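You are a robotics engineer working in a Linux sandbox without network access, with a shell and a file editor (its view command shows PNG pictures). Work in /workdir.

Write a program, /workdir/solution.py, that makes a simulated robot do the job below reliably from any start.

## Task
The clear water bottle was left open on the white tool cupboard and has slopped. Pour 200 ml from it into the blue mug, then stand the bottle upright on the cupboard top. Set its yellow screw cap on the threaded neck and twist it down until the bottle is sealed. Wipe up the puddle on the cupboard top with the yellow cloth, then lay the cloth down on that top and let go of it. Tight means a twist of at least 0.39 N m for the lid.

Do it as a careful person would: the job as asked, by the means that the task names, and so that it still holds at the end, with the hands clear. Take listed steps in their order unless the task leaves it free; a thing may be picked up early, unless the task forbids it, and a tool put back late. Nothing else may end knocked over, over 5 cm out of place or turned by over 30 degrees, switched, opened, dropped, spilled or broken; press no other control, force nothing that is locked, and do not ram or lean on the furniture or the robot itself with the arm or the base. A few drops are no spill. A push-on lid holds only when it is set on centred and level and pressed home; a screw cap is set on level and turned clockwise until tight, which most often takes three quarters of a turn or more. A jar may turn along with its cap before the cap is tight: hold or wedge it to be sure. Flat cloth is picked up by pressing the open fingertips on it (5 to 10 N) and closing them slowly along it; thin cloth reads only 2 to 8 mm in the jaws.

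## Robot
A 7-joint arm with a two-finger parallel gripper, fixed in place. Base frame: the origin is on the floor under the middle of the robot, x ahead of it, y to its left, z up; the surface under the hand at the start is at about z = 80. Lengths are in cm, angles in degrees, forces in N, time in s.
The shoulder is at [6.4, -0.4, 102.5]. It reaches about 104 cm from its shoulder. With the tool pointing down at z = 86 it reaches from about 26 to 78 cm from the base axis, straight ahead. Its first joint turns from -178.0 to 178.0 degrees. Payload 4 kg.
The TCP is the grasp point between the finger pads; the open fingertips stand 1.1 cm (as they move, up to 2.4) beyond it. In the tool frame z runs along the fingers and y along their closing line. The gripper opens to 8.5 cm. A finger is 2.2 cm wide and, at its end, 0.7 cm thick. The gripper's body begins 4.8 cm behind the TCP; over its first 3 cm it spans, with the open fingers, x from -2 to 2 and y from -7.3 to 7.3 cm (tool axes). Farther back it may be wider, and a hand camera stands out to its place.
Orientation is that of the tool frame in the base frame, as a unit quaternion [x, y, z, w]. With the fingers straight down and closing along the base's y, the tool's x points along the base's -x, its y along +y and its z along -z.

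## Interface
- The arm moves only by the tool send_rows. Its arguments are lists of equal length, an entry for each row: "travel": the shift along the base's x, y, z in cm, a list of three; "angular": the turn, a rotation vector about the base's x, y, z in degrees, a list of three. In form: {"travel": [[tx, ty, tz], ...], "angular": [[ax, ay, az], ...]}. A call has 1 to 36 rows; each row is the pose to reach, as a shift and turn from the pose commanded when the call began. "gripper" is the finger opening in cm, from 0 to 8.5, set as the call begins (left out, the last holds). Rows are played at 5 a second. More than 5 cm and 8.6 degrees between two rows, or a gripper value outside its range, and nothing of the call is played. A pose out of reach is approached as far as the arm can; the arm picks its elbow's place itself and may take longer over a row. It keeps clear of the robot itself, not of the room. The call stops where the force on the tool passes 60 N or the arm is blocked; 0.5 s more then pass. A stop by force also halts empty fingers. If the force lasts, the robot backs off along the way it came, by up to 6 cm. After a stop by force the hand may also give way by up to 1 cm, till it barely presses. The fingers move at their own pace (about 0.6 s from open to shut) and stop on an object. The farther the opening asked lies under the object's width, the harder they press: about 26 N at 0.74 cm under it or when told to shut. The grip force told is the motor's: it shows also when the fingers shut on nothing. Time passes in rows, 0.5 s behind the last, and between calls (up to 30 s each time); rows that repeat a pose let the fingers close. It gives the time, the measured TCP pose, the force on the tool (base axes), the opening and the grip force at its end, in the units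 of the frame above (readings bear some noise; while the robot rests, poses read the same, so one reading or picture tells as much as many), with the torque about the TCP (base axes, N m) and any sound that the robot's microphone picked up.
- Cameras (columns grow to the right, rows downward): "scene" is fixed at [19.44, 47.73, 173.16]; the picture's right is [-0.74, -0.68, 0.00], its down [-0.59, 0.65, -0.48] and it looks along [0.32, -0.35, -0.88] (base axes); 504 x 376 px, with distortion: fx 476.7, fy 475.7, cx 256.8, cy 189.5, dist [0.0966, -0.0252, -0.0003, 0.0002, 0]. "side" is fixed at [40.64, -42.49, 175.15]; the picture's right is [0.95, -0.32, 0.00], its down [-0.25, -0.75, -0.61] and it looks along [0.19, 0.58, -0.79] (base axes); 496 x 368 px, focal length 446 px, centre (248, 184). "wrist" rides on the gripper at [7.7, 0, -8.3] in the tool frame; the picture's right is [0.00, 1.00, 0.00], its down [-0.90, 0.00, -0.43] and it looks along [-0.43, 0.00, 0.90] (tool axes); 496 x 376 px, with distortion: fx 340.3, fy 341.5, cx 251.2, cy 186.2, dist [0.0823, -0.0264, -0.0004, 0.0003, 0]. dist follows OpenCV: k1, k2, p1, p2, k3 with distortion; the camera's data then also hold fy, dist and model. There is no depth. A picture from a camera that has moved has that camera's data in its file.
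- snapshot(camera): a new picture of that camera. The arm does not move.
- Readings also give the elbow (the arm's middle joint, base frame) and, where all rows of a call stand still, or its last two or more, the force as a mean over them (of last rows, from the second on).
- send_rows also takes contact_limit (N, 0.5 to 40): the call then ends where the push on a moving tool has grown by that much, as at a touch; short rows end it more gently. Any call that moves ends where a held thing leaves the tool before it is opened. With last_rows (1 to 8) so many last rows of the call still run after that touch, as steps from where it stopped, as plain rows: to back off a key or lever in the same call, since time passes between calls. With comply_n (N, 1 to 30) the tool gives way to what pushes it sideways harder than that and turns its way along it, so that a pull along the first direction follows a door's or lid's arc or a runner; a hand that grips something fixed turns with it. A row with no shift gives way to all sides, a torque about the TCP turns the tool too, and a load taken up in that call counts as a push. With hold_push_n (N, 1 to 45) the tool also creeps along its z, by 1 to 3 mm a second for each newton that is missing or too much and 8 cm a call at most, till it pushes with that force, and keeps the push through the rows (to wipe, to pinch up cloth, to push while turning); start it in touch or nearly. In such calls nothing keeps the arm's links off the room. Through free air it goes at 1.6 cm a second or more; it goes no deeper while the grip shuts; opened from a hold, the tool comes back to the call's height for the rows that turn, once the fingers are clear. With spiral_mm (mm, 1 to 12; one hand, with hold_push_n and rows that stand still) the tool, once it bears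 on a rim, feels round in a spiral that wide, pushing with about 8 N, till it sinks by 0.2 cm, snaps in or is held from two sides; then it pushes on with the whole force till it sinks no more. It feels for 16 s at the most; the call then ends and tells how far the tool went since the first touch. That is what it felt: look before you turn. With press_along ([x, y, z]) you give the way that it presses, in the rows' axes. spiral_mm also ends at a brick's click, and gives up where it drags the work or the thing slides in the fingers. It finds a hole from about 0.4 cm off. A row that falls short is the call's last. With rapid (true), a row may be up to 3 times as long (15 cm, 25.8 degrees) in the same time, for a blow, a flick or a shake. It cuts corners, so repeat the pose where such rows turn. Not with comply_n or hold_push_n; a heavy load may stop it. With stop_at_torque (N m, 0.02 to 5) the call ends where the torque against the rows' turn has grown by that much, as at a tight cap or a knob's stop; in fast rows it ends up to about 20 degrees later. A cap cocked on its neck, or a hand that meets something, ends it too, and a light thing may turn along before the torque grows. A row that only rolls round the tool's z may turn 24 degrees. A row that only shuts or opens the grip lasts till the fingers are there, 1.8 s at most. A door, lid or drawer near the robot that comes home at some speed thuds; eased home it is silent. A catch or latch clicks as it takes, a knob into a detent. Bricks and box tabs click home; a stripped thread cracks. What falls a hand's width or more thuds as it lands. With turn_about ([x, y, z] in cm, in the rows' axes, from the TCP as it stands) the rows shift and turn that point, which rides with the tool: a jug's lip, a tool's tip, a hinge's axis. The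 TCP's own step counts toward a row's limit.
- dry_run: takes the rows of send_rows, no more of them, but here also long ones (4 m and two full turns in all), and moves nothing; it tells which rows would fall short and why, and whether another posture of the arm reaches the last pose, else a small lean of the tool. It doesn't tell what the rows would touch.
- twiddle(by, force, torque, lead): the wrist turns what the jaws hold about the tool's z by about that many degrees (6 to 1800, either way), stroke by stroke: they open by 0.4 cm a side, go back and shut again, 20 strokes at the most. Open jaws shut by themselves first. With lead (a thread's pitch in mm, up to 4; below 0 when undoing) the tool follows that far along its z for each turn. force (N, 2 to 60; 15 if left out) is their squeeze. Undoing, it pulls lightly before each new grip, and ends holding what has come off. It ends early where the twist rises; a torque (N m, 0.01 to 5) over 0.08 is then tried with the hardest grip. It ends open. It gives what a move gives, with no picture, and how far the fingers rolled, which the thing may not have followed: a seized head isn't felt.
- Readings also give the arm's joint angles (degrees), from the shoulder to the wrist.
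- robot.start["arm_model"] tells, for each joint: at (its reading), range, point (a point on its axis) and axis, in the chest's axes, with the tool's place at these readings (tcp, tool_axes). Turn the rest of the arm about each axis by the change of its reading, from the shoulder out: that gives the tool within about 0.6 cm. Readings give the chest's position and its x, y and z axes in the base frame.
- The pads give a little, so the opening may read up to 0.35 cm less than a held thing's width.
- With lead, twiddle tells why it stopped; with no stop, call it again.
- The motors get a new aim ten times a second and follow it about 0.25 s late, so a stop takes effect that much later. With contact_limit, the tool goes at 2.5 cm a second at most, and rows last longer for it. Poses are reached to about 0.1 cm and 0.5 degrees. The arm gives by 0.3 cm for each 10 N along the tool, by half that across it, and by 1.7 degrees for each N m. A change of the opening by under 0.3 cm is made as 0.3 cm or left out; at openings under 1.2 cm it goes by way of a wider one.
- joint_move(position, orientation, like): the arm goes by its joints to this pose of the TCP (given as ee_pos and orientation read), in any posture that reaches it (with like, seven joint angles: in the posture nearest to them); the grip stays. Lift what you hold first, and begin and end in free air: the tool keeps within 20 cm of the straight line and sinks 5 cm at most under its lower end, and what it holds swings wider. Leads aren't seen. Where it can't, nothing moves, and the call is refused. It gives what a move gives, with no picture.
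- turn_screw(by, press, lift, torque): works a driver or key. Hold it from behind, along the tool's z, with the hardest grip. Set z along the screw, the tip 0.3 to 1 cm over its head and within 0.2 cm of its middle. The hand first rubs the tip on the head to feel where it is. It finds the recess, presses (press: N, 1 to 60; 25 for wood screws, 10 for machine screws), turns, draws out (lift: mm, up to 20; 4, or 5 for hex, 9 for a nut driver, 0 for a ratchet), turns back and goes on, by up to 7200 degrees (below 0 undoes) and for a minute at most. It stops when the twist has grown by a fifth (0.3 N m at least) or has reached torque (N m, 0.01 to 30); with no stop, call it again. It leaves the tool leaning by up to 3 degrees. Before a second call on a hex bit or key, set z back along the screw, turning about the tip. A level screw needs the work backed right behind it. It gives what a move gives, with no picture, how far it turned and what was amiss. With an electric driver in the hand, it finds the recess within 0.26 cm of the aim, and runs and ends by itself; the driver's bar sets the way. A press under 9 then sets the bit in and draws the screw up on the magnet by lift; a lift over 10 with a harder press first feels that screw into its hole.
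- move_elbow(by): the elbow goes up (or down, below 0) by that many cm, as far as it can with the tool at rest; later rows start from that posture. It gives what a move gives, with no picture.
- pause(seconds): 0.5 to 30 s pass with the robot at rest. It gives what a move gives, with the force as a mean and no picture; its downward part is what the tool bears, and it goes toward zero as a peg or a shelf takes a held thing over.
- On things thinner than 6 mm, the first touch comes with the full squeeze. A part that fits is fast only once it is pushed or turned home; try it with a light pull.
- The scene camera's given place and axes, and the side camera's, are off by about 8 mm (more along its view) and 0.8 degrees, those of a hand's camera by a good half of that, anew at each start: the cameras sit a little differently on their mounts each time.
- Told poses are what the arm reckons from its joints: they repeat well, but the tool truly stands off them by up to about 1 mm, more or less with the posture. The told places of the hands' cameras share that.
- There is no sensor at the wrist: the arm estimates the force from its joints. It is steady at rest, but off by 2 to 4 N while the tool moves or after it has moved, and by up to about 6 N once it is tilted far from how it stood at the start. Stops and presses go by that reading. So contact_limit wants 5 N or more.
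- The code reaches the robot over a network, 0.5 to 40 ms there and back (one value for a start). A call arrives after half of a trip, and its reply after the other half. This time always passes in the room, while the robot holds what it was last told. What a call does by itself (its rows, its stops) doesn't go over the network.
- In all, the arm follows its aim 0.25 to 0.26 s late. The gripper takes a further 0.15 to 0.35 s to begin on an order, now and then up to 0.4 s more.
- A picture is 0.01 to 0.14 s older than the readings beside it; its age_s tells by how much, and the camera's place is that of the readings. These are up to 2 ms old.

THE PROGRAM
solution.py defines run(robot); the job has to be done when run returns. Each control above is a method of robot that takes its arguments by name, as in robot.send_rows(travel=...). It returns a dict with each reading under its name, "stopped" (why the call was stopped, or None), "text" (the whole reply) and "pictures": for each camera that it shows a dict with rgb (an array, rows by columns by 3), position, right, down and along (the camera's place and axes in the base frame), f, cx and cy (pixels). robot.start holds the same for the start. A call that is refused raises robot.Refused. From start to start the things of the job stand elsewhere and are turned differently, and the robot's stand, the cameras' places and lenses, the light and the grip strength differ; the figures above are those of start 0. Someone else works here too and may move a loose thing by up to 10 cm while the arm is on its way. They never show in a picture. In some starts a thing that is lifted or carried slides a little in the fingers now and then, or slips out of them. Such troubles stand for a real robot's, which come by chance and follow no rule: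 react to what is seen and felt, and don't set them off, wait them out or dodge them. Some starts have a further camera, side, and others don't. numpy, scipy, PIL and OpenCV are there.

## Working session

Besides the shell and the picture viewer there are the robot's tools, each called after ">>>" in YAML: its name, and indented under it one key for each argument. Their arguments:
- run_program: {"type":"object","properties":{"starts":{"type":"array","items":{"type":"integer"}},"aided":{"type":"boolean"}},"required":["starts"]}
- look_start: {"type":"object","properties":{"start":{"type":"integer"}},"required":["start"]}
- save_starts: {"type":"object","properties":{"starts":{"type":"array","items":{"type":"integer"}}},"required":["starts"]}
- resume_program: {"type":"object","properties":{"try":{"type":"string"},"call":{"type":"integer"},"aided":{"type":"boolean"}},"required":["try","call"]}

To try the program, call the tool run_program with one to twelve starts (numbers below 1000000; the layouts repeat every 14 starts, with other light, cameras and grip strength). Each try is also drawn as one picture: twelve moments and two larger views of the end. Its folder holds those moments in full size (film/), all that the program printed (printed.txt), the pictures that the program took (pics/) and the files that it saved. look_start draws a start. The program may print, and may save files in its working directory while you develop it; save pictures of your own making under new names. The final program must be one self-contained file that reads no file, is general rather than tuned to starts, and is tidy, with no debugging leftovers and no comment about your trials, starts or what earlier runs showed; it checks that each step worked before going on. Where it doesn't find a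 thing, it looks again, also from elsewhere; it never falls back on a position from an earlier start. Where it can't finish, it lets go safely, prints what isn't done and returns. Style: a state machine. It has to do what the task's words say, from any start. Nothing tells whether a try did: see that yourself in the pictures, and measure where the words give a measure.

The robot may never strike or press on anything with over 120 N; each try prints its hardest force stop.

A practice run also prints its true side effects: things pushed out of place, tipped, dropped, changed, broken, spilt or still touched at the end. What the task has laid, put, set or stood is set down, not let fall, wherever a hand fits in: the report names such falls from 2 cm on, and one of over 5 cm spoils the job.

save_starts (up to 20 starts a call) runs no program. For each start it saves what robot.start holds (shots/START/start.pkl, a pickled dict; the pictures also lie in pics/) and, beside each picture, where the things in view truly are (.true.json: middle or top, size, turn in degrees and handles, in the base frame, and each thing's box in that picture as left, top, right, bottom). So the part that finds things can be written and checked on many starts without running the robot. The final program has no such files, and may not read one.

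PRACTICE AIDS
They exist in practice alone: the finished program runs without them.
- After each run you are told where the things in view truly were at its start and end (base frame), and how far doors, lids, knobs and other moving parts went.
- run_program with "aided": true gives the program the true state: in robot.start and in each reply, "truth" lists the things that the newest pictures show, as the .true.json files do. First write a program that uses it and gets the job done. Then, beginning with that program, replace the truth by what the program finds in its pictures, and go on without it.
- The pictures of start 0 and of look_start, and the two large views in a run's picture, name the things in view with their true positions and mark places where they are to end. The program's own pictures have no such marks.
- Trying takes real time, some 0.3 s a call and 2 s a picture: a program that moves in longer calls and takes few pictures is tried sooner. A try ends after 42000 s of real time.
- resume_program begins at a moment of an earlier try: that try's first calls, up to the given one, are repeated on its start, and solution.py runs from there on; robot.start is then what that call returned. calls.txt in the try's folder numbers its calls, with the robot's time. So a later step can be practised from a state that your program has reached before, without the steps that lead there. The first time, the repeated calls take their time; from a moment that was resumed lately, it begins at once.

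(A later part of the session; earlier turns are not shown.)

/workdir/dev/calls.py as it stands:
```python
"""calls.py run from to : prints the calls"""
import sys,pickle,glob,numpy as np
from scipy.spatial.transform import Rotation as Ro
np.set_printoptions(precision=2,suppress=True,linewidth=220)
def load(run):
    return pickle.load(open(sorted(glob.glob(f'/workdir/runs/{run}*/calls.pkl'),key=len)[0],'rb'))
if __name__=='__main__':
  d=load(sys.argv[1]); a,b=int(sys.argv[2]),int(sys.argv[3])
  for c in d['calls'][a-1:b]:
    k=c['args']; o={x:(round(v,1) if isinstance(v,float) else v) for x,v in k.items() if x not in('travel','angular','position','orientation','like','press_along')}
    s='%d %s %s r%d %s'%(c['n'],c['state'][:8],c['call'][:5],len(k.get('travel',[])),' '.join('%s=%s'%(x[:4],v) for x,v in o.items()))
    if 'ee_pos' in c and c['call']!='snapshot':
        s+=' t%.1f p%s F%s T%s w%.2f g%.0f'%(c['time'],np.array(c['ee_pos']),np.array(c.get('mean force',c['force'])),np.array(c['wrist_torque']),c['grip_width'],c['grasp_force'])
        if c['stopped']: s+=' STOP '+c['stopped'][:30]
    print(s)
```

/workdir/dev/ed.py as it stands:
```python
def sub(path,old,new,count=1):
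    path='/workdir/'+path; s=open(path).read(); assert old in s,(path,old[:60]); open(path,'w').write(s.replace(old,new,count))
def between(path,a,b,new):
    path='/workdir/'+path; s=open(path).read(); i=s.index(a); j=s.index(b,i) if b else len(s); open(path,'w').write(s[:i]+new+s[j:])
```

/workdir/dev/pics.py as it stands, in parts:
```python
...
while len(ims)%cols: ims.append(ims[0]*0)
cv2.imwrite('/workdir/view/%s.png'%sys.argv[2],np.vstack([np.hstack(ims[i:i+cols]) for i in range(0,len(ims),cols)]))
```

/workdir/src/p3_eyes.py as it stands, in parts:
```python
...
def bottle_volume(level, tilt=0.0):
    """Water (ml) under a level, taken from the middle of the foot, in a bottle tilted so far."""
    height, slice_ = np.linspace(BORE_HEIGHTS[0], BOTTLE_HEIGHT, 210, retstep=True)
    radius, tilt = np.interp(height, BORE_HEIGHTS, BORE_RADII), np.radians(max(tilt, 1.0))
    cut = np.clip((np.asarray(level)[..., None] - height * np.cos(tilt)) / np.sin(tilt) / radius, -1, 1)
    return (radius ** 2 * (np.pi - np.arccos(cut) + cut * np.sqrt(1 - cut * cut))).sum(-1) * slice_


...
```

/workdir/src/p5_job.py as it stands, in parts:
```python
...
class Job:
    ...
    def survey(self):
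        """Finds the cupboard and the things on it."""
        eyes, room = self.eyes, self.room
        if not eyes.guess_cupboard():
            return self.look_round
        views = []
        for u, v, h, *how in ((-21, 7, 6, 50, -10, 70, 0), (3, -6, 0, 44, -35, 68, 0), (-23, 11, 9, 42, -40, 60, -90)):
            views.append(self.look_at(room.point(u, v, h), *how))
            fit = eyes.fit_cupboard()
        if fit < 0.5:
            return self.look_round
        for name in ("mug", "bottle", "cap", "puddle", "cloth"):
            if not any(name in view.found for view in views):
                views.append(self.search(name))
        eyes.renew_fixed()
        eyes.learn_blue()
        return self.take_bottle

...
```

View /workdir/runs/039_start6/film.png

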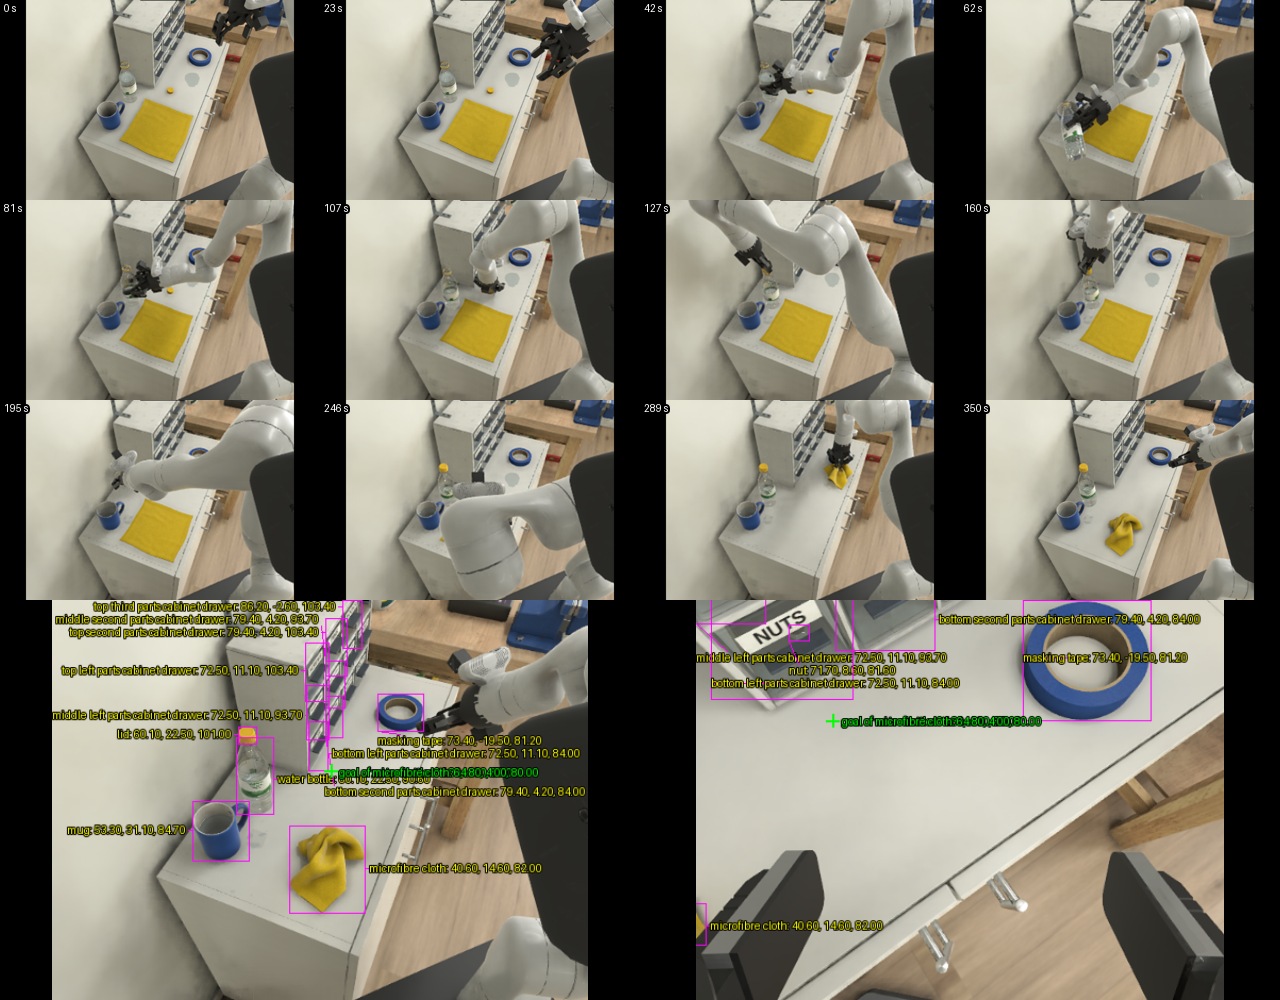

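```bash
cd /workdir; cat dev/t_mug2.py; cat dev/t_meter.py; python3 dev/calls.py 039_start0 26 45; python3 dev/calls.py 039_start3 34 48
```

```text
import sys; sys.path[:0]=['/workdir/dev','/workdir/src']
from p5_job import *; from calls import load
for run in sys.argv[1:]:
  o=[]
  for c in load(run)['calls']:
    if c['call']=='snapshot' and c['state']=='check_mug' and c['args']['camera']=='wrist':
        v=View(c['pic']); t=c['truth']['mug']; foot=at_height(np.array(t['centre'])-1.9*direction(t['yaw']),0)
        v.found['mug']=match_shape(v,SHAPES['mug'],foot)[1]; w=water_in_mug(v); o.append(w and round(w))
  print(run,o)
import sys; sys.path[:0]=['/workdir/dev','/workdir/src']
import p5_job as J; from p5_job import *
rng=np.random.default_rng(1); heads=np.linspace(0,8,161)
HELD=np.array([bottle_volume(BOTTLE_HEIGHT*np.cos(np.radians(t))-1.1*np.sin(np.radians(t))+heads,t) for t in range(121)])
class FakeArm:
    width=5.7
    def __init__(s,fill):
        K,n=28.6*rng.uniform(.85,1.15),rng.uniform(2.3,2.8); sc=rng.normal(1,.01)
        s.tab=np.array([np.interp(np.arange(500),sc*h,np.minimum(K*heads**n,50)) for h in HELD]); s.left=s.fill=fill; s.skew=rng.normal(-.3,.7); s.time=0; s.n=0; s.off=0; s.flowing=0; s.peak=0
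    def set(s,t): s.tilt=t; s.pose=Pose(np.zeros(3),rotation([1,0,0],t))
    def run(s,sec,f):
        n=int(sec/.05)+1
        for m in (np.arange(n)+.5)*sec/n:
            q=map_coordinates(s.tab,[[f(m)+s.skew],[s.left]],order=1,mode='nearest')[0]; s.left-=q*sec/n; s.flowing+=(q>.5)*sec/n; s.peak=max(s.peak,q)
        s.time+=sec
    def play(s,poses):
        T=[s.tilt]+[np.degrees(np.arccos(p.R[2,2])) for p in poses]; T[-1]+=rng.normal(0,.2); s.n+=1
        s.run(rng.uniform(.02,.15),lambda m:s.tilt); s.run(len(poses)*.2+.5,lambda m:np.interp(m,.25+.2*np.arange(len(T)),T)); s.set(T[-1]); s.off=rng.normal(0,1)
    def rest(s):
        s.n+=1; s.run(.55,lambda m:s.tilt); s.force=[0,0,s.off-s.left*.00981+rng.normal(0,.012)]; s.run(.5,lambda m:s.tilt)
class O: pass
for J.WEIGHINGS,J.FIRST_ML,J.STEP_ML in ((3,75,135),(3,35,85),(3,35,60),(4,35,85),(4,50,150),(4,50,80)):
    E=[]
    for i in range(50):
        j=O(); j.arm=a=FakeArm(rng.uniform(310,395)); j.in_mug=0; fl=Flow(*USUAL_FILL); a.set(fl.safe_tilt)
        Job.meter_out(j,fl,lambda t:Pose(np.zeros(3),rotation([1,0,0],t)),fl.safe_tilt); E.append((a.fill-a.left-200,a.n,a.flowing,a.peak,fl.poured-200))
    E=np.array(E); print(J.WEIGHINGS,J.FIRST_ML,J.STEP_ML,'mean',E.mean(0).round(1),'sd',E.std(0).round(1),'worst',np.abs(E[:,0]).max().round())
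26 pour send_ r20  t44.7 p[50.76 35.98 91.24] F[ 0.1  0.3 -2.5] T[0.22 0.2  0.12] w5.81 g15
27 pour snaps r0 came=wrist
28 pour snaps r0 came=scene
29 pour snaps r0 came=side
30 pour send_ r5  t47.3 p[50.51 35.84 91.75] F[ 0.6  1.5 -4.6] T[ 0.27 -0.09 -0.11] w5.81 g14
31 pour pause r0 seco=0.5 t48.4 p[50.52 35.84 91.75] F[ 0.7   1.55 -4.56] T[ 0.25 -0.1  -0.13] w5.81 g15
32 pour pause r0 seco=0.5 t49.4 p[50.52 35.84 91.76] F[ 0.67  1.55 -4.5 ] T[ 0.29 -0.1  -0.1 ] w5.81 g15
33 pour pause r0 seco=0.5 t50.5 p[50.52 35.84 91.76] F[ 0.66  1.56 -4.45] T[ 0.24 -0.1  -0.1 ] w5.81 g15
34 pour pause r0 seco=0.5 t51.5 p[50.52 35.84 91.76] F[ 0.66  1.58 -4.39] T[ 0.26 -0.08 -0.1 ] w5.81 g15
35 pour send_ r3  t52.6 p[50.62 35.95 92.57] F[ 3.  -0.3 -4.1] T[ 0.12 -0.15  0.09] w5.81 g14
36 pour pause r0 seco=0.5 t53.7 p[50.63 35.95 92.65] F[ 2.71  0.58 -3.73] T[ 0.14 -0.16 -0.1 ] w5.81 g15
37 pour pause r0 seco=0.5 t54.7 p[50.63 35.95 92.65] F[ 2.66  0.65 -3.38] T[ 0.13 -0.14 -0.07] w5.81 g14
38 pour pause r0 seco=0.5 t55.8 p[50.63 35.95 92.65] F[ 2.63  0.66 -3.18] T[ 0.13 -0.15 -0.08] w5.81 g15
39 pour pause r0 seco=0.5 t56.8 p[50.63 35.95 92.65] F[ 2.6   0.65 -3.04] T[ 0.13 -0.16 -0.07] w5.81 g14
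40 pour send_ r1  t57.6 p[50.65 35.95 92.72] F[ 0.2  2.1 -3.1] T[ 0.07 -0.19 -0.19] w5.81 g15
41 pour pause r0 seco=0.5 t58.6 p[50.63 35.96 92.71] F[ 0.14  2.04 -3.04] T[ 0.06 -0.18 -0.18] w5.81 g14
42 pour pause r0 seco=0.5 t59.7 p[50.63 35.96 92.72] F[ 0.13  2.06 -2.94] T[ 0.08 -0.17 -0.19] w5.81 g14
43 pour send_ r8  t61.8 p[50.72 35.93 91.18] F[ 1.4  1.6 -3.7] T[ 0.07 -0.25 -0.11] w5.81 g15
44 pour send_ r18  t66.0 p[50.51 34.96 92.36] F[ 2.   0.8 -4.2] T[ 0.11 -0.36 -0.12] w5.81 g14
45 pour snaps r0 came=wrist
34 pour send_ r20  t68.7 p[44.98 35.1  91.22] F[ 2.6  1.5 -3.3] T[ 0.21  0.07 -0.24] w5.75 g18
35 pour snaps r0 came=wrist
36 pour snaps r0 came=scene
37 pour snaps r0 came=side
38 pour send_ r5  t70.5 p[44.88 34.93 91.88] F[ 2.5  2.4 -3. ] T[ 0.19  0.19 -0.34] w5.75 g18
39 pour pause r0 seco=0.5 t71.5 p[44.9  34.91 91.89] F[ 2.54  2.33 -2.82] T[ 0.19  0.18 -0.33] w5.75 g18
40 pour pause r0 seco=0.5 t72.5 p[44.9  34.91 91.89] F[ 2.55  2.3  -2.58] T[ 0.19  0.19 -0.33] w5.75 g17
41 pour pause r0 seco=0.5 t73.5 p[44.9  34.91 91.89] F[ 2.52  2.33 -2.43] T[ 0.18  0.2  -0.33] w5.75 g18
42 pour pause r0 seco=0.5 t74.5 p[44.9  34.91 91.89] F[ 2.51  2.31 -2.35] T[ 0.18  0.18 -0.33] w5.75 g18
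43 pour send_ r2  t75.4 p[44.99 34.91 92.17] F[ 3.4  2.6 -2.2] T[ 0.2   0.15 -0.35] w5.75 g18
44 pour pause r0 seco=0.5 t76.5 p[44.99 34.93 92.21] F[ 3.4   2.47 -1.97] T[ 0.23  0.15 -0.33] w5.75 g18
45 pour pause r0 seco=0.5 t77.5 p[44.99 34.93 92.2 ] F[ 3.41  2.49 -1.64] T[ 0.2   0.15 -0.35] w5.75 g18
46 pour send_ r9  t79.8 p[44.9  35.03 91.29] F[ 2.9  2.5 -0.7] T[ 0.28  0.31 -0.4 ] w5.75 g18
47 pour send_ r18  t83.9 p[44.91 34.01 92.27] F[ 1.3  1.8 -0.8] T[ 0.06  0.26 -0.24] w5.75 g17
48 pour snaps r0 came=wrist
```

```bash
cd /workdir; python3 dev/t_mug2.py 038_start0 038_start3 039_start0 039_start3 039_start2 039_start6; cat > dev/t_tilts.py <<'EOF'
import sys; sys.path[:0]=['/workdir/dev','/workdir/src']
from p5_job import *; from calls import load
def pour_calls(run):
    C=load(run)['calls']; out=[]
    g=[c for c in C if c['call']=='send_rows' and c['args'].get('gripper')==5.3][0]
    up=Rotation.from_quat(g['orientation']).as_matrix().T@UP
    for c in C:
        if c['call'] in('send_rows','pause') and c['n']>g['n']:
            R=Rotation.from_quat(c['orientation']).as_matrix(); t=np.degrees(np.arccos((R@up)[2]))
            if t>30: out.append((c['call'],len(c['args'].get('travel',[])),c['time'],t,c.get('mean force',c['force'])[2],c))
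            elif out: break
    return out
if __name__=='__main__':
  for run in sys.argv[1:]:
    print(run,' '.join('%s t%.2f a%.2f F%.3f|'%('r%d'%n if k=='send_rows' else 'p',t,a,F) for k,n,t,a,F,c in pour_calls(run)))
EOF
python3 dev/t_tilts.py 038_start0 038_start3 039_start0 039_start3 039_start2 039_start6
```

```text
038_start0 [210, 209]
038_start3 [207, 208]
039_start0 [220, 219]
039_start3 [192, 193]
039_start2 [134, 133]
039_start6 [204, 203]
038_start0 r20 t44.10 a65.03 F-4.100| r5 t46.00 a84.41 F-6.300| p t47.10 a84.41 F-6.190| p t48.10 a84.41 F-6.080| p t49.20 a84.41 F-6.020| p t50.20 a84.41 F-5.960| r3 t51.40 a92.11 F-4.900| p t52.40 a92.16 F-4.590| p t53.50 a92.16 F-4.220| p t54.50 a92.16 F-4.010| p t55.50 a92.16 F-3.880| r1 t56.30 a93.37 F-2.000| r9 t58.60 a63.01 F-2.200|
038_start3 r20 t44.00 a65.10 F-3.000| r5 t45.80 a84.29 F-2.900| p t46.80 a84.18 F-2.700| p t47.80 a84.18 F-2.490| p t48.80 a84.17 F-2.350| p t49.80 a84.18 F-2.270| r2 t50.70 a89.80 F-2.600| p t51.70 a89.86 F-2.340| p t52.70 a89.86 F-2.040| p t53.80 a89.86 F-1.840| r9 t56.30 a60.03 F-2.100|
039_start0 r20 t44.70 a64.82 F-2.500| r5 t47.30 a84.01 F-4.600| p t48.40 a84.07 F-4.560| p t49.40 a84.07 F-4.500| p t50.50 a84.07 F-4.450| p t51.50 a84.07 F-4.390| r3 t52.60 a92.09 F-4.100| p t53.70 a91.92 F-3.730| p t54.70 a91.92 F-3.380| p t55.80 a91.92 F-3.180| p t56.80 a91.92 F-3.040| r1 t57.60 a93.36 F-3.100| p t58.60 a93.36 F-3.040| p t59.70 a93.36 F-2.940| r8 t61.80 a63.36 F-3.700|
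039_start3 r20 t68.70 a64.38 F-3.300| r5 t70.50 a83.73 F-3.000| p t71.50 a83.55 F-2.820| p t72.50 a83.55 F-2.580| p t73.50 a83.55 F-2.430| p t74.50 a83.55 F-2.350| r2 t75.40 a89.19 F-2.200| p t76.50 a89.30 F-1.970| p t77.50 a89.30 F-1.640| r9 t79.80 a58.47 F-0.700|
039_start2 r20 t42.70 a64.64 F0.900| r5 t44.50 a83.65 F-0.700| p t45.50 a84.05 F-0.640| p t46.50 a84.05 F-0.230| p t47.50 a84.05 F-0.120| p t48.50 a84.05 F-0.040| r1 t49.40 a87.49 F-0.800| p t50.40 a87.38 F-0.450| p t51.40 a87.38 F-0.250| r11 t54.30 a57.38 F1.000|
039_start6 r20 t56.60 a64.64 F-2.300| r5 t58.40 a83.93 F-3.300| p t59.40 a83.88 F-3.080| p t60.50 a83.88 F-2.850| p t61.50 a83.93 F-2.710| p t62.50 a83.93 F-2.630| r2 t63.40 a89.31 F-1.400| p t64.40 a89.59 F-1.870| p t65.40 a89.59 F-1.540| p t66.40 a89.59 F-1.330| r8 t68.50 a59.05 F-0.100|
```

```bash
cd /workdir; cat dev/t_flow4.py; ls runs | tail -32 | tr '\n' ' '
```

```text
from t_flow3 import *
import t_flow3 as M
from scipy.optimize import minimize
mug=200-35.5*(np.array(list(DEPTH.values()))-3.55)
def table(C,sc,top,p,rl=1.08):
    volumes, heads = np.arange(561.0), np.linspace(0, 8, 161)
    across, strip = np.linspace(0, 2 * rl, 40, retstep=True); widths = 2 * np.sqrt(np.maximum(across * (2 * rl - across), 0)); tab=np.zeros((121,561))
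    for tilt in range(55,110):
        s,c=np.sin(np.radians(tilt)),np.cos(np.radians(tilt))
        q=C*np.sqrt(2*981*np.maximum(heads[:,None]-across*s,0))@widths*strip; q=10*(q/10)**p
        tab[tilt]=np.interp(volumes,sc*HELD[tilt],np.minimum(q,top))
    return tab
HELD={t:bottle_volume(BOTTLE_HEIGHT*np.cos(np.radians(t))-1.08*np.sin(np.radians(t))+np.linspace(0,8,161),t) for t in range(55,110)}
M.FILL,M.SKEW=FILL,SKEW=np.array(list(product(np.arange(290,410,4.),np.arange(-2,2.1,.33)))).T
def sim2(rec,tab,lag,ml,mid):
    left=FILL.copy(); groups=[]
    def drain(left,sec,f):
        n=int(sec/0.1)+1
        for m in (np.arange(n)+.5)*sec/n: left=left-sec/n*map_coordinates(tab,[f(m)+SKEW,left],order=1,mode='nearest')
        return left
    for dt,T,F in rec:
        if F is None:
            end=dt-0.5+lag; n=len(T)-1; left=drain(left,dt,lambda m:np.interp(m,end+.2*np.arange(-n,1),T)); groups.append([])
        else:
            left=drain(left,dt-mid,lambda m:T[0]); groups[-1].append(F/0.00981+left); left=drain(left,mid,lambda m:T[0])
    mis=sum(np.var(g,axis=0)*len(g) for g in groups if g)/1.3**2+(SKEW/0.7)**2+((FILL-345)/30)**2; P=FILL-left
    w=np.exp((mis.min()-mis)/2); m=np.average(P,weights=w); mis=mis+((P-ml)/2.5)**2
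    return -2*np.log(np.exp((mis.min()-mis)/2).sum())+mis.min(),m-ml
def cost(x,show=False):
    tab=table(x[0],x[1],x[2]*100,x[4]); o=np.array([sim2(r,tab,x[3],m,x[5]) for r,m in zip(recs.values(),mug)]).T
    if show: print(np.round(x,3).tolist(),'%.1f'%o[0].sum(),o[1],'sd %.1f'%o[1].std())
    return o[0].sum()
if __name__=='__main__':
  for free,x0 in (([0,1,3,5],[.7,1,9,.3,1,.6]),([0,1,2,3,5],[.7,1,.45,.3,1,.6]),([0,1,4,5],[.6,1,9,.3,1.1,.6]),([0,1,2,4,5],[.6,1,.45,.3,1.1,.6]),([0,1,2,3,4,5],[.6,1,.45,.3,1.1,.6])):
    x0=np.array(x0,float)
    def full(y): x=x0.copy(); x[free]=y; return x
    f=minimize(lambda y:cost(full(y)),x0[free],method='Nelder-Mead',options=dict(maxfev=220,initial_simplex=np.vstack([x0[free],x0[free]+np.diag(np.array([.08,.04,.05,.08,.1,.15])[free])])))
    cost(full(f.x),True)
029_start0 030_start0 031_start0 031_start1 031_start2 032_start0 033_start0 034_start0 034_start1 034_start2 035_start3 035_start4 035_start5 036_start3 037_start20 037_start21 037_start22 037_start23 037_start24 037_start25 037_start26 037_start27 037_start29 037_start3 037_start30 037_start31 038_start0 038_start3 039_start0 039_start2 039_start3 039_start6 
```

```bash
cd /workdir; cat dev/t_flow3.py | head -30; for r in runs/03[1-7]_*; do r=$(basename $r); [ -f runs/$r/calls.pkl ] && python3 dev/t_mug2.py $r 2>/dev/null; done
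```

```text
"""global fit of the flow model to weighings and mug readings"""
import sys,pickle; sys.path[:0]=['/workdir/dev','/workdir/src']
from p5_job import *; from calls import load
import p3_eyes,functools
np.set_printoptions(precision=1,suppress=True,linewidth=200)
DEPTH={'030_start0':3.95,'031_start0':3.52,'031_start1':3.67,'031_start2':3.97,'032_start0':3.67,'034_start0':6.24,'034_start1':7.70,'034_start2':5.80,'035_start4':3.42,'035_start5':3.55}
def record(run):
    cs=[c for c in load(run)['calls'] if c['state']=='pour' and c['call']!='snapshot']
    R=lambda c:Rotation.from_quat(c['orientation']).as_matrix()
    i=[k for k,c in enumerate(cs) if len(c['args'].get('travel',[]))==24][0]
    up=R(cs[i-1]).T@UP; T=lambda R_:np.degrees(np.arccos(np.clip((R_@up)[2],-1,1))); rec=[]
    for a,c in zip(cs[i:],cs[i+1:]):
        if c['call']=='pause': rec.append((c['time']-a['time'],[T(R(c))],c['mean force'][2]))
        else: rec.append((c['time']-a['time'],[T(R(a))]+[T(Rotation.from_rotvec(v,degrees=True).as_matrix()@R(a)) for v in c['args']['angular']],None))
    return rec[:-1]
recs={r:record(r) for r in DEPTH}
@functools.lru_cache(None)
def table(C,sc,top):
    volumes, heads = np.arange(561.0), np.linspace(0, 8, 161); rl=1.08
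    across, strip = np.linspace(0, 2 * rl, 40, retstep=True); widths = 2 * np.sqrt(np.maximum(across * (2 * rl - across), 0)); tab=np.zeros((121,561))
    for tilt in range(55,110):
        s,c=np.sin(np.radians(tilt)),np.cos(np.radians(tilt))
        q=C*np.sqrt(2*981*np.maximum(heads[:,None]-across*s,0))@widths*strip
        tab[tilt]=np.interp(volumes,sc*bottle_volume(BOTTLE_HEIGHT*c-rl*s+heads,tilt),np.minimum(q,top))
    return tab
FILL,SKEW=np.array(list(product(np.arange(280,420,3.),np.arange(-2.5,2.6,.25)))).T
def sim(rec,tab,lag,tau=0):
    left=FILL.copy(); groups=[]
    def drain(left,sec,f):
        n=int(sec/0.06)+1
031_start0 [200, 199]
031_start1 [195, 194]
031_start2 [184, 183]
032_start0 [194, 194]
033_start0 [194, 194]
034_start0 [106, 106]
034_start1 [57, 57]
034_start2 [121, 122]
035_start3 [188, 189, 193]
035_start4 [202, 202, 208]
035_start5 [199, 197, 202]
037_start20 []
037_start21 []
037_start22 []
037_start23 []
037_start24 []
037_start25 []
037_start26 []
037_start27 []
037_start29 []
037_start3 []
037_start30 []
037_start31 []
```

```bash
cd /workdir; cat > dev/t_flow6.py <<'EOF'
"""global fit of the flow model to weighings and mug readings"""
import sys,pickle; sys.path[:0]=['/workdir/dev','/workdir/src']
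from p5_job import *; from calls import load
from scipy.optimize import minimize
np.set_printoptions(precision=1,suppress=True,linewidth=200)
ML={'031_start0':199.5,'031_start1':194.5,'031_start2':183.5,'032_start0':194,'034_start0':106,'034_start1':57,'034_start2':121.5,'035_start4':202,'035_start5':198,'038_start0':209.5,'038_start3':207.5,'039_start0':219.5,'039_start3':192.5,'039_start2':133.5,'039_start6':203.5}
R=lambda c:Rotation.from_quat(c['orientation']).as_matrix()
def record(run):
    cs=[c for c in load(run)['calls'] if c['call'] in('send_rows','pause')]
    i=[k for k,c in enumerate(cs) if c['state'] in('pour','take_bottle') and len(c['args'].get('travel',[])) in(20,24) and np.linalg.norm(c['args']['angular'][-1])>50][0]
    up=R(cs[i-1]).T@UP; T=lambda R_:np.degrees(np.arccos(np.clip((R_@up)[2],-1,1))); rec=[]
    for k in range(i+1,len(cs)):
        a,c=cs[k-1],cs[k]
        if c['call']=='pause': rec.append((c['time']-a['time'],[T(R(c))],c['mean force'][2],np.linalg.norm(np.subtract(c['ee_pos'],a['ee_pos'])),T(R(c))-T(R(a))))
        else:
            t=np.array([T(R(a))]+[T(Rotation.from_rotvec(v,degrees=True).as_matrix()@R(a)) for v in c['args']['angular']])
            if t[-1]<20: break
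            end=T(R(cs[k+1])) if cs[k+1]['call']=='pause' else T(R(c))
            rec.append((c['time']-a['time'],t+np.linspace(0,end-t[-1],len(t)),None,0,0))
    return rec
try: recs=pickle.load(open('/tmp/recs.pkl','rb'))
except Exception: recs={}
recs={r:recs.get(r) or record(r) for r in ML}; pickle.dump(recs,open('/tmp/recs.pkl','wb'))
heads=np.linspace(0,8,161)
HELD=np.array([bottle_volume(BOTTLE_HEIGHT*np.cos(np.radians(t))-1.1*np.sin(np.radians(t))+heads,t) for t in range(121)])
FILL,SKEW=np.array(list(product(np.arange(290,420,3.),np.arange(-2,2.1,.4)))).T
def table(K,n,top,sc): return np.array([np.interp(np.arange(500),sc*h,np.minimum(K*heads**n,top)) for h in HELD])
def sim(rec,tab,lag,mid,ml,gain=1,show=False,sd=1.6):
    left=FILL.copy(); res=[]; last=None
    def drain(left,sec,f):
        n=int(sec/0.1)+1
        for m in (np.arange(n)+.5)*sec/n: left=left-sec/n*map_coordinates(tab,[f(m)+SKEW,left],order=1,mode='nearest')
        return left
    obs=[]
    for dt,T,F,dp,da in rec:
        if F is None:
            end=dt-0.5+lag; n=len(T)-1; left=drain(left,dt,lambda m:np.interp(m,end+.2*np.arange(-n,1),T)); last=None
        else:
            left=drain(left,dt-mid,lambda m:T[0]); x=gain*F/0.00981+left
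            if last is not None: res.append(x-last[0]); obs.append((F-last[1])/.00981)
            last=x,F; left=drain(left,mid,lambda m:T[0])
    res=np.array(res); mis=(5*np.log1p((res/sd)**2/4)).sum(0)+(SKEW/0.7)**2+((FILL-355)/30)**2; P=FILL-left
    w=np.exp((mis.min()-mis)/2); m=np.average(P,weights=w); s=np.sqrt(np.average((P-m)**2,weights=w)); mis=mis+((P-ml)/2.5)**2
    if show: print('   err %.0f sd %.0f fill %.0f'%(m-ml,s,FILL[mis.argmin()]),'obs',np.round(obs).astype(int).tolist(),'res',np.round(res[:,mis.argmin()]).astype(int).tolist())
    return -2*np.log(np.exp((mis.min()-mis)/2).sum())+mis.min(),m-ml
def cost(x,show=0):
    tab=table(x[0]*10,x[1],x[2]*100,x[3]); o=np.array([sim(r,tab,x[4],x[5],m,x[6],show>1) for r,m in zip(recs.values(),ML.values())]).T
    if show: print(np.round(x,3).tolist(),'%.1f'%o[0].sum(),o[1],'sd %.1f'%o[1].std(),flush=True)
    return o[0].sum()
if __name__=='__main__':
  x0=np.array([2.86,2.5,.5,1,.25,.5,1]); cost(x0,2)
  for free in ([0,1,2,3,5],[0,1,2,3,4,5,6]):
    def full(y): x=x0.copy(); x[free]=y; return x
    f=minimize(lambda y:cost(full(y)),x0[free],method='Nelder-Mead',options=dict(maxfev=260,initial_simplex=np.vstack([x0[free],x0[free]+np.diag(np.array([.3,.2,.08,.04,.08,.1,.04])[free])])))
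    cost(full(f.x),1)
  cost(full(f.x),2)
EOF
time python3 dev/t_flow6.py
```

```text
Traceback (most recent call last):
  File "/workdir/dev/t_flow6.py", line 23, in <module>
    recs={r:recs.get(r) or record(r) for r in ML}; pickle.dump(recs,open('/tmp/recs.pkl','wb'))
                           ~~~~~~^^^
  File "/workdir/dev/t_flow6.py", line 10, in record
    i=[k for k,c in enumerate(cs) if c['state'] in('pour','take_bottle') and len(c['args'].get('travel',[])) in(20,24) and np.linalg.norm(c['args']['angular'][-1])>50][0]
      ~~~~~~~~~~~~~~~~~~~~~~~~~~~~~~~~~~~~~~~~~~~~~~~~~~~~~~~~~~~~~~~~~~~~~~~~~~~~~~~~~~~~~~~~~~~~~~~~~~~~~~~~~~~~~~~~~~~~~~~~~~~~~~~~~~~~~~~~~~~~~~~~~~~~~~~~~~~~~~~~~^^^
IndexError: list index out of range

real	0m0.410s
user	0m0.531s
sys	0m0.076s
```

```bash
cd /workdir; sed -i "s/np.linalg.norm(c\['args'\]\['angular'\]\[-1\])>50\]/np.linalg.norm(c['args']['angular'][-1])>40]/" dev/t_flow6.py; time python3 dev/t_flow6.py
```

```text
Traceback (most recent call last):
  File "/workdir/dev/t_flow6.py", line 23, in <module>
    recs={r:recs.get(r) or record(r) for r in ML}; pickle.dump(recs,open('/tmp/recs.pkl','wb'))
                           ~~~~~~^^^
  File "/workdir/dev/t_flow6.py", line 10, in record
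    i=[k for k,c in enumerate(cs) if c['state'] in('pour','take_bottle') and len(c['args'].get('travel',[])) in(20,24) and np.linalg.norm(c['args']['angular'][-1])>40][0]
      ~~~~~~~~~~~~~~~~~~~~~~~~~~~~~~~~~~~~~~~~~~~~~~~~~~~~~~~~~~~~~~~~~~~~~~~~~~~~~~~~~~~~~~~~~~~~~~~~~~~~~~~~~~~~~~~~~~~~~~~~~~~~~~~~~~~~~~~~~~~~~~~~~~~~~~~~~~~~~~~~~^^^
IndexError: list index out of range

real	0m0.366s
user	0m0.528s
sys	0m0.040s
```

```bash
cd /workdir; python3 - <<'EOF'
import sys; sys.path.insert(0,'/workdir/dev')
from calls import *
for r in ('031_start0','032_start0','034_start0','035_start4','038_start0'):
    print(r,[(c['state'][:4],len(c['args']['travel']),int(np.linalg.norm(c['args']['angular'][-1]))) for c in load(r)['calls'] if c['call']=='send_rows' and len(c['args']['travel'])>15][:3])
EOF
```

```text
031_start0 [('pour', 24, 73), ('pour', 18, 62)]
032_start0 [('pour', 24, 74), ('pour', 18, 62), ('thre', 17, 110)]
034_start0 [('pour', 24, 73), ('pour', 18, 65)]
035_start4 [('surv', 20, 49), ('pour', 24, 71), ('pour', 18, 71)]
038_start0 [('take', 20, 65), ('take', 18, 62), ('thre', 17, 110)]
```

```bash
cd /workdir; sed -i "s/len(c\['args'\].get('travel',\[\])) in(20,24)/len(c['args'].get('travel',[]))>=20/" dev/t_flow6.py; time python3 dev/t_flow6.py
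```

```text
Traceback (most recent call last):
  File "/workdir/dev/t_flow6.py", line 23, in <module>
    recs={r:recs.get(r) or record(r) for r in ML}; pickle.dump(recs,open('/tmp/recs.pkl','wb'))
                           ~~~~~~^^^
  File "/workdir/dev/t_flow6.py", line 10, in record
    i=[k for k,c in enumerate(cs) if c['state'] in('pour','take_bottle') and len(c['args'].get('travel',[]))>=20 and np.linalg.norm(c['args']['angular'][-1])>40][0]
      ~~~~~~~~~~~~~~~~~~~~~~~~~~~~~~~~~~~~~~~~~~~~~~~~~~~~~~~~~~~~~~~~~~~~~~~~~~~~~~~~~~~~~~~~~~~~~~~~~~~~~~~~~~~~~~~~~~~~~~~~~~~~~~~~~~~~~~~~~~~~~~~~~~~~~~~~~~~^^^
IndexError: list index out of range

real	0m0.472s
user	0m0.517s
sys	0m0.050s
```

```bash
cd /workdir; python3 - <<'EOF'
import sys; sys.path.insert(0,'/workdir/dev')
from calls import *
import glob
print(glob.glob('/workdir/runs/031_start*'),glob.glob('/workdir/runs/039_start*'))
for r in '031_start1 031_start2 034_start1 034_start2 035_start5 038_start3 039_start0 039_start2 039_start3 039_start6'.split():
    print(r,[(c['state'][:4],len(c['args']['travel']),int(np.linalg.norm(c['args']['angular'][-1]))) for c in load(r)['calls'] if c['call']=='send_rows' and len(c['args']['travel'])>15][:3])
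EOF
```

```text
['/workdir/runs/031_start0', '/workdir/runs/031_start1', '/workdir/runs/031_start2'] ['/workdir/runs/039_start2', '/workdir/runs/039_start3', '/workdir/runs/039_start0', '/workdir/runs/039_start6']
031_start1 [('pour', 24, 23), ('pour', 16, 60), ('pour', 18, 59)]
031_start2 [('pour', 24, 24), ('pour', 16, 61), ('pour', 18, 60)]
034_start1 [('pour', 24, 24), ('pour', 18, 59)]
034_start2 [('pour', 24, 24), ('pour', 18, 65)]
035_start5 [('pour', 24, 72), ('pour', 18, 70)]
038_start3 [('take', 20, 64), ('take', 18, 59), ('rele', 17, 0)]
039_start0 [('pour', 20, 65), ('pour', 18, 63), ('thre', 17, 109)]
039_start2 [('pour', 20, 65), ('pour', 18, 57), ('twis', 17, 39)]
039_start3 [('pour', 20, 64), ('pour', 18, 58), ('thre', 17, 109)]
039_start6 [('pour', 20, 64), ('pour', 18, 59), ('thre', 17, 109)]
```

```bash
cd /workdir; python3 - <<'EOF'
import sys; sys.path.insert(0,'/workdir/dev')
from ed import *
between('dev/t_flow6.py',"    i=[k for k,c","    for k in range",'''    g=[k for k,c in enumerate(cs) if c['args'].get('gripper')==5.3][0]
    up=R(cs[g]).T@UP; T=lambda R_:np.degrees(np.arccos(np.clip((R_@up)[2],-1,1))); rec=[]
    i=[k for k in range(g,len(cs)) if T(R(cs[k]))>55][0]
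''')
EOF
time python3 dev/t_flow6.py
```

```text
   err -3 sd 8 fill 326 obs [21, 16, 31, 17] res [-2, 3, -1, 2]
   err -25 sd 5 fill 377 obs [29, 14, 29] res [-10, -7, 1]
   err -12 sd 5 fill 350 obs [22, 14, 31, 17] res [-3, -1, -1, 0]
   err 1 sd 7 fill 326 obs [25, 16, 29] res [0, 3, -2]
   err -0 sd 7 fill 338 obs [19, 13, 5, 6, 4, 4, 4, 2, 2, 4, -1, 4, 2] res [0, 1, -4, 0, -1, 0, 1, -1, 0, 2, -3, 3, 1]
   err -19 sd 8 fill 386 obs [5, 8, 2, 6, 5, 3, -1, 4, 0, 2, 1, 3, 1] res [-7, 1, -4, 2, 2, 0, -3, 2, -2, 1, 0, 2, 0]
   err -23 sd 5 fill 356 obs [22, 15, 10, 8, 3, 4, 2, 2, 2, 3, 2, 2, 1] res [-9, -1, -1, 1, -3, 0, -2, -1, 0, 1, 0, 0, 0]
   err 1 sd 8 fill 347 obs [0, 1, 0, 0, 4, 3, 3, 2, 4, 5, 5, 2, 13, 8, 6, 4, 7, 6, 6, 4, 13, 8, 5, 4, 10] res [0, 1, 0, 0, 1, 0, 1, 0, -3, 0, 1, -1, 2, -1, 0, -1, -1, 0, 2, 0, 2, 0, -1, -1, 1]
   err 2 sd 8 fill 341 obs [0, 0, 2, -1, 3, 3, 1, 1, 8, 4, 4, 3, 6, 6, 3, 3, 13, 9, 6, 5, 12, 8, 4, 4, 11, 7] res [0, 0, 2, -1, 1, 1, 0, 0, 0, -1, 0, 0, -1, 0, -1, -1, 3, 2, 0, 1, 2, 0, -1, 0, -1, 0]
   err -1 sd 8 fill 317 obs [11, 6, 6, 38, 21, 13] res [1, -2, 1, -11, -2, 0]
   err -6 sd 7 fill 368 obs [21, 14, 8, 31, 20] res [-1, 1, -1, -2, 1]
   err -12 sd 8 fill 320 obs [6, 5, 6, 36, 20, 14, 10] res [-2, -1, 2, -7, -4, 1, -1]
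   err 10 sd 6 fill 383 obs [24, 15, 8, 34] res [2, 2, 0, 2]
   err 29 sd 23 fill 356 obs [42, 11, 8, 20] res [25, 0, 1, 2]
   err -2 sd 7 fill 383 obs [23, 14, 8, 34, 21] res [0, 2, 0, 1, 4]
[2.86, 2.5, 0.5, 1.0, 0.25, 0.5, 1.0] 149.0 [ -2.6 -24.7 -11.8   1.4  -0.4 -19.5 -22.8   1.4   2.   -0.7  -5.8 -12.2  10.   28.5  -2. ] sd 13.0
[3.038, 1.969, 1.175, 1.057, 0.25, 0.473, 1.0] 111.2 [  2.7 -18.5  -7.4   7.9  -2.  -18.7 -20.5   9.1   9.    8.   -2.3   2.9  12.1   7.6   0.3] sd 10.6
[3.928, 2.32, 0.988, 1.044, 0.595, -0.1, 0.771] 64.0 [  2.9  -4.    3.    7.6 -11.8 -21.7 -16.3  -0.8  -2.2   4.4  -7.1  -0.8  10.3   9.6  -4.6] sd 8.9
   err 3 sd 15 fill 320 obs [21, 16, 31, 17] res [-2, 1, 0, 1]
   err -4 sd 12 fill 374 obs [29, 14, 29] res [1, -2, 1]
   err 3 sd 9 fill 347 obs [22, 14, 31, 17] res [0, 0, 0, 0]
   err 8 sd 13 fill 320 obs [25, 16, 29] res [-1, 1, -1]
   err -12 sd 9 fill 338 obs [19, 13, 5, 6, 4, 4, 4, 2, 2, 4, -1, 4, 2] res [-2, 0, -4, -1, -1, 0, 0, -1, 0, 1, -2, 2, 0]
   err -22 sd 9 fill 395 obs [5, 8, 2, 6, 5, 3, -1, 4, 0, 2, 1, 3, 1] res [-5, 0, -3, 1, 1, 0, -3, 2, -1, 0, 0, 1, 0]
   err -16 sd 9 fill 359 obs [22, 15, 10, 8, 3, 4, 2, 2, 2, 3, 2, 2, 1] res [-3, 0, -1, 0, -2, 0, -1, -1, -1, 1, 0, 0, 0]
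   err -1 sd 11 fill 350 obs [0, 1, 0, 0, 4, 3, 3, 2, 4, 5, 5, 2, 13, 8, 6, 4, 7, 6, 6, 4, 13, 8, 5, 4, 10] res [0, 1, 0, 0, 1, 1, 1, 0, -3, -1, 0, -1, 0, -1, 0, -1, -2, -1, 0, 0, 0, -1, -2, -1, -1]
   err -2 sd 11 fill 347 obs [0, 0, 2, -1, 3, 3, 1, 1, 8, 4, 4, 3, 6, 6, 3, 3, 13, 9, 6, 5, 12, 8, 4, 4, 11, 7] res [0, 0, 2, -1, 1, 1, 0, 0, -1, -2, -1, -1, -2, 0, -2, -1, 0, 0, -1, 0, 0, -1, -2, -1, -3, -2]
   err 4 sd 8 fill 326 obs [11, 6, 6, 38, 21, 13] res [1, -1, 1, -2, 2, 1]
   err -7 sd 10 fill 371 obs [21, 14, 8, 31, 20] res [-1, 0, -1, -1, 1]
   err -1 sd 8 fill 317 obs [6, 5, 6, 36, 20, 14, 10] res [-1, -1, 1, 0, 0, 2, -2]
   err 10 sd 11 fill 374 obs [24, 15, 8, 34] res [2, 1, -1, 3]
   err 10 sd 20 fill 356 obs [42, 11, 8, 20] res [18, -1, 0, -1]
   err -5 sd 10 fill 380 obs [23, 14, 8, 34, 21] res [-1, 0, -1, 2, 3]
[3.928, 2.32, 0.988, 1.044, 0.595, -0.1, 0.771] 64.0 [  2.9  -4.    3.    7.6 -11.8 -21.7 -16.3  -0.8  -2.2   4.4  -7.1  -0.8  10.3   9.6  -4.6] sd 8.9
real	0m32.834s
user	0m32.507s
sys	0m0.138s
```

```bash
cd /workdir; cat > dev/pics2.py <<'EOF'
"""pics2.py name scale cols state index run run ... : montage of the index-th wrist snapshot of a state"""
import sys,cv2,numpy as np
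from calls import load
sc=float(sys.argv[2]); cols=int(sys.argv[3]); ims=[]
for run in sys.argv[6:]:
  cs=[c for c in load(run)['calls'] if c['call']=='snapshot' and c['state']==sys.argv[4] and c['args']['camera']=='wrist']
  for i in sys.argv[5].split(','):
    c=cs[int(i)]; im=np.ascontiguousarray(np.asarray(c['pic']['rgb'])[...,::-1]); im=cv2.resize(im,(int(496*sc),int(376*sc)),interpolation=cv2.INTER_CUBIC)
    cv2.putText(im,'%s #%d'%(run,c['n']),(4,16),0,0.5,(0,0,255),2); ims.append(im)
while len(ims)%cols: ims.append(ims[0]*0)
cv2.imwrite('/workdir/view/%s.png'%sys.argv[1],np.vstack([np.hstack(ims[i:i+cols]) for i in range(0,len(ims),cols)]))
EOF
python3 dev/pics2.py a 0.8 4 check_mug 0,1 035_start4 035_start5 039_start6 039_start2 034_start0 039_start0; cat runs/035_start4/printed.txt | tail -5
```

```text
poured 202.90079829362242 first 341.50635653805705 91.0
Not done: pour the water, stand the bottle up, seal the bottle, wipe up the puddle, lay the cloth down.
```

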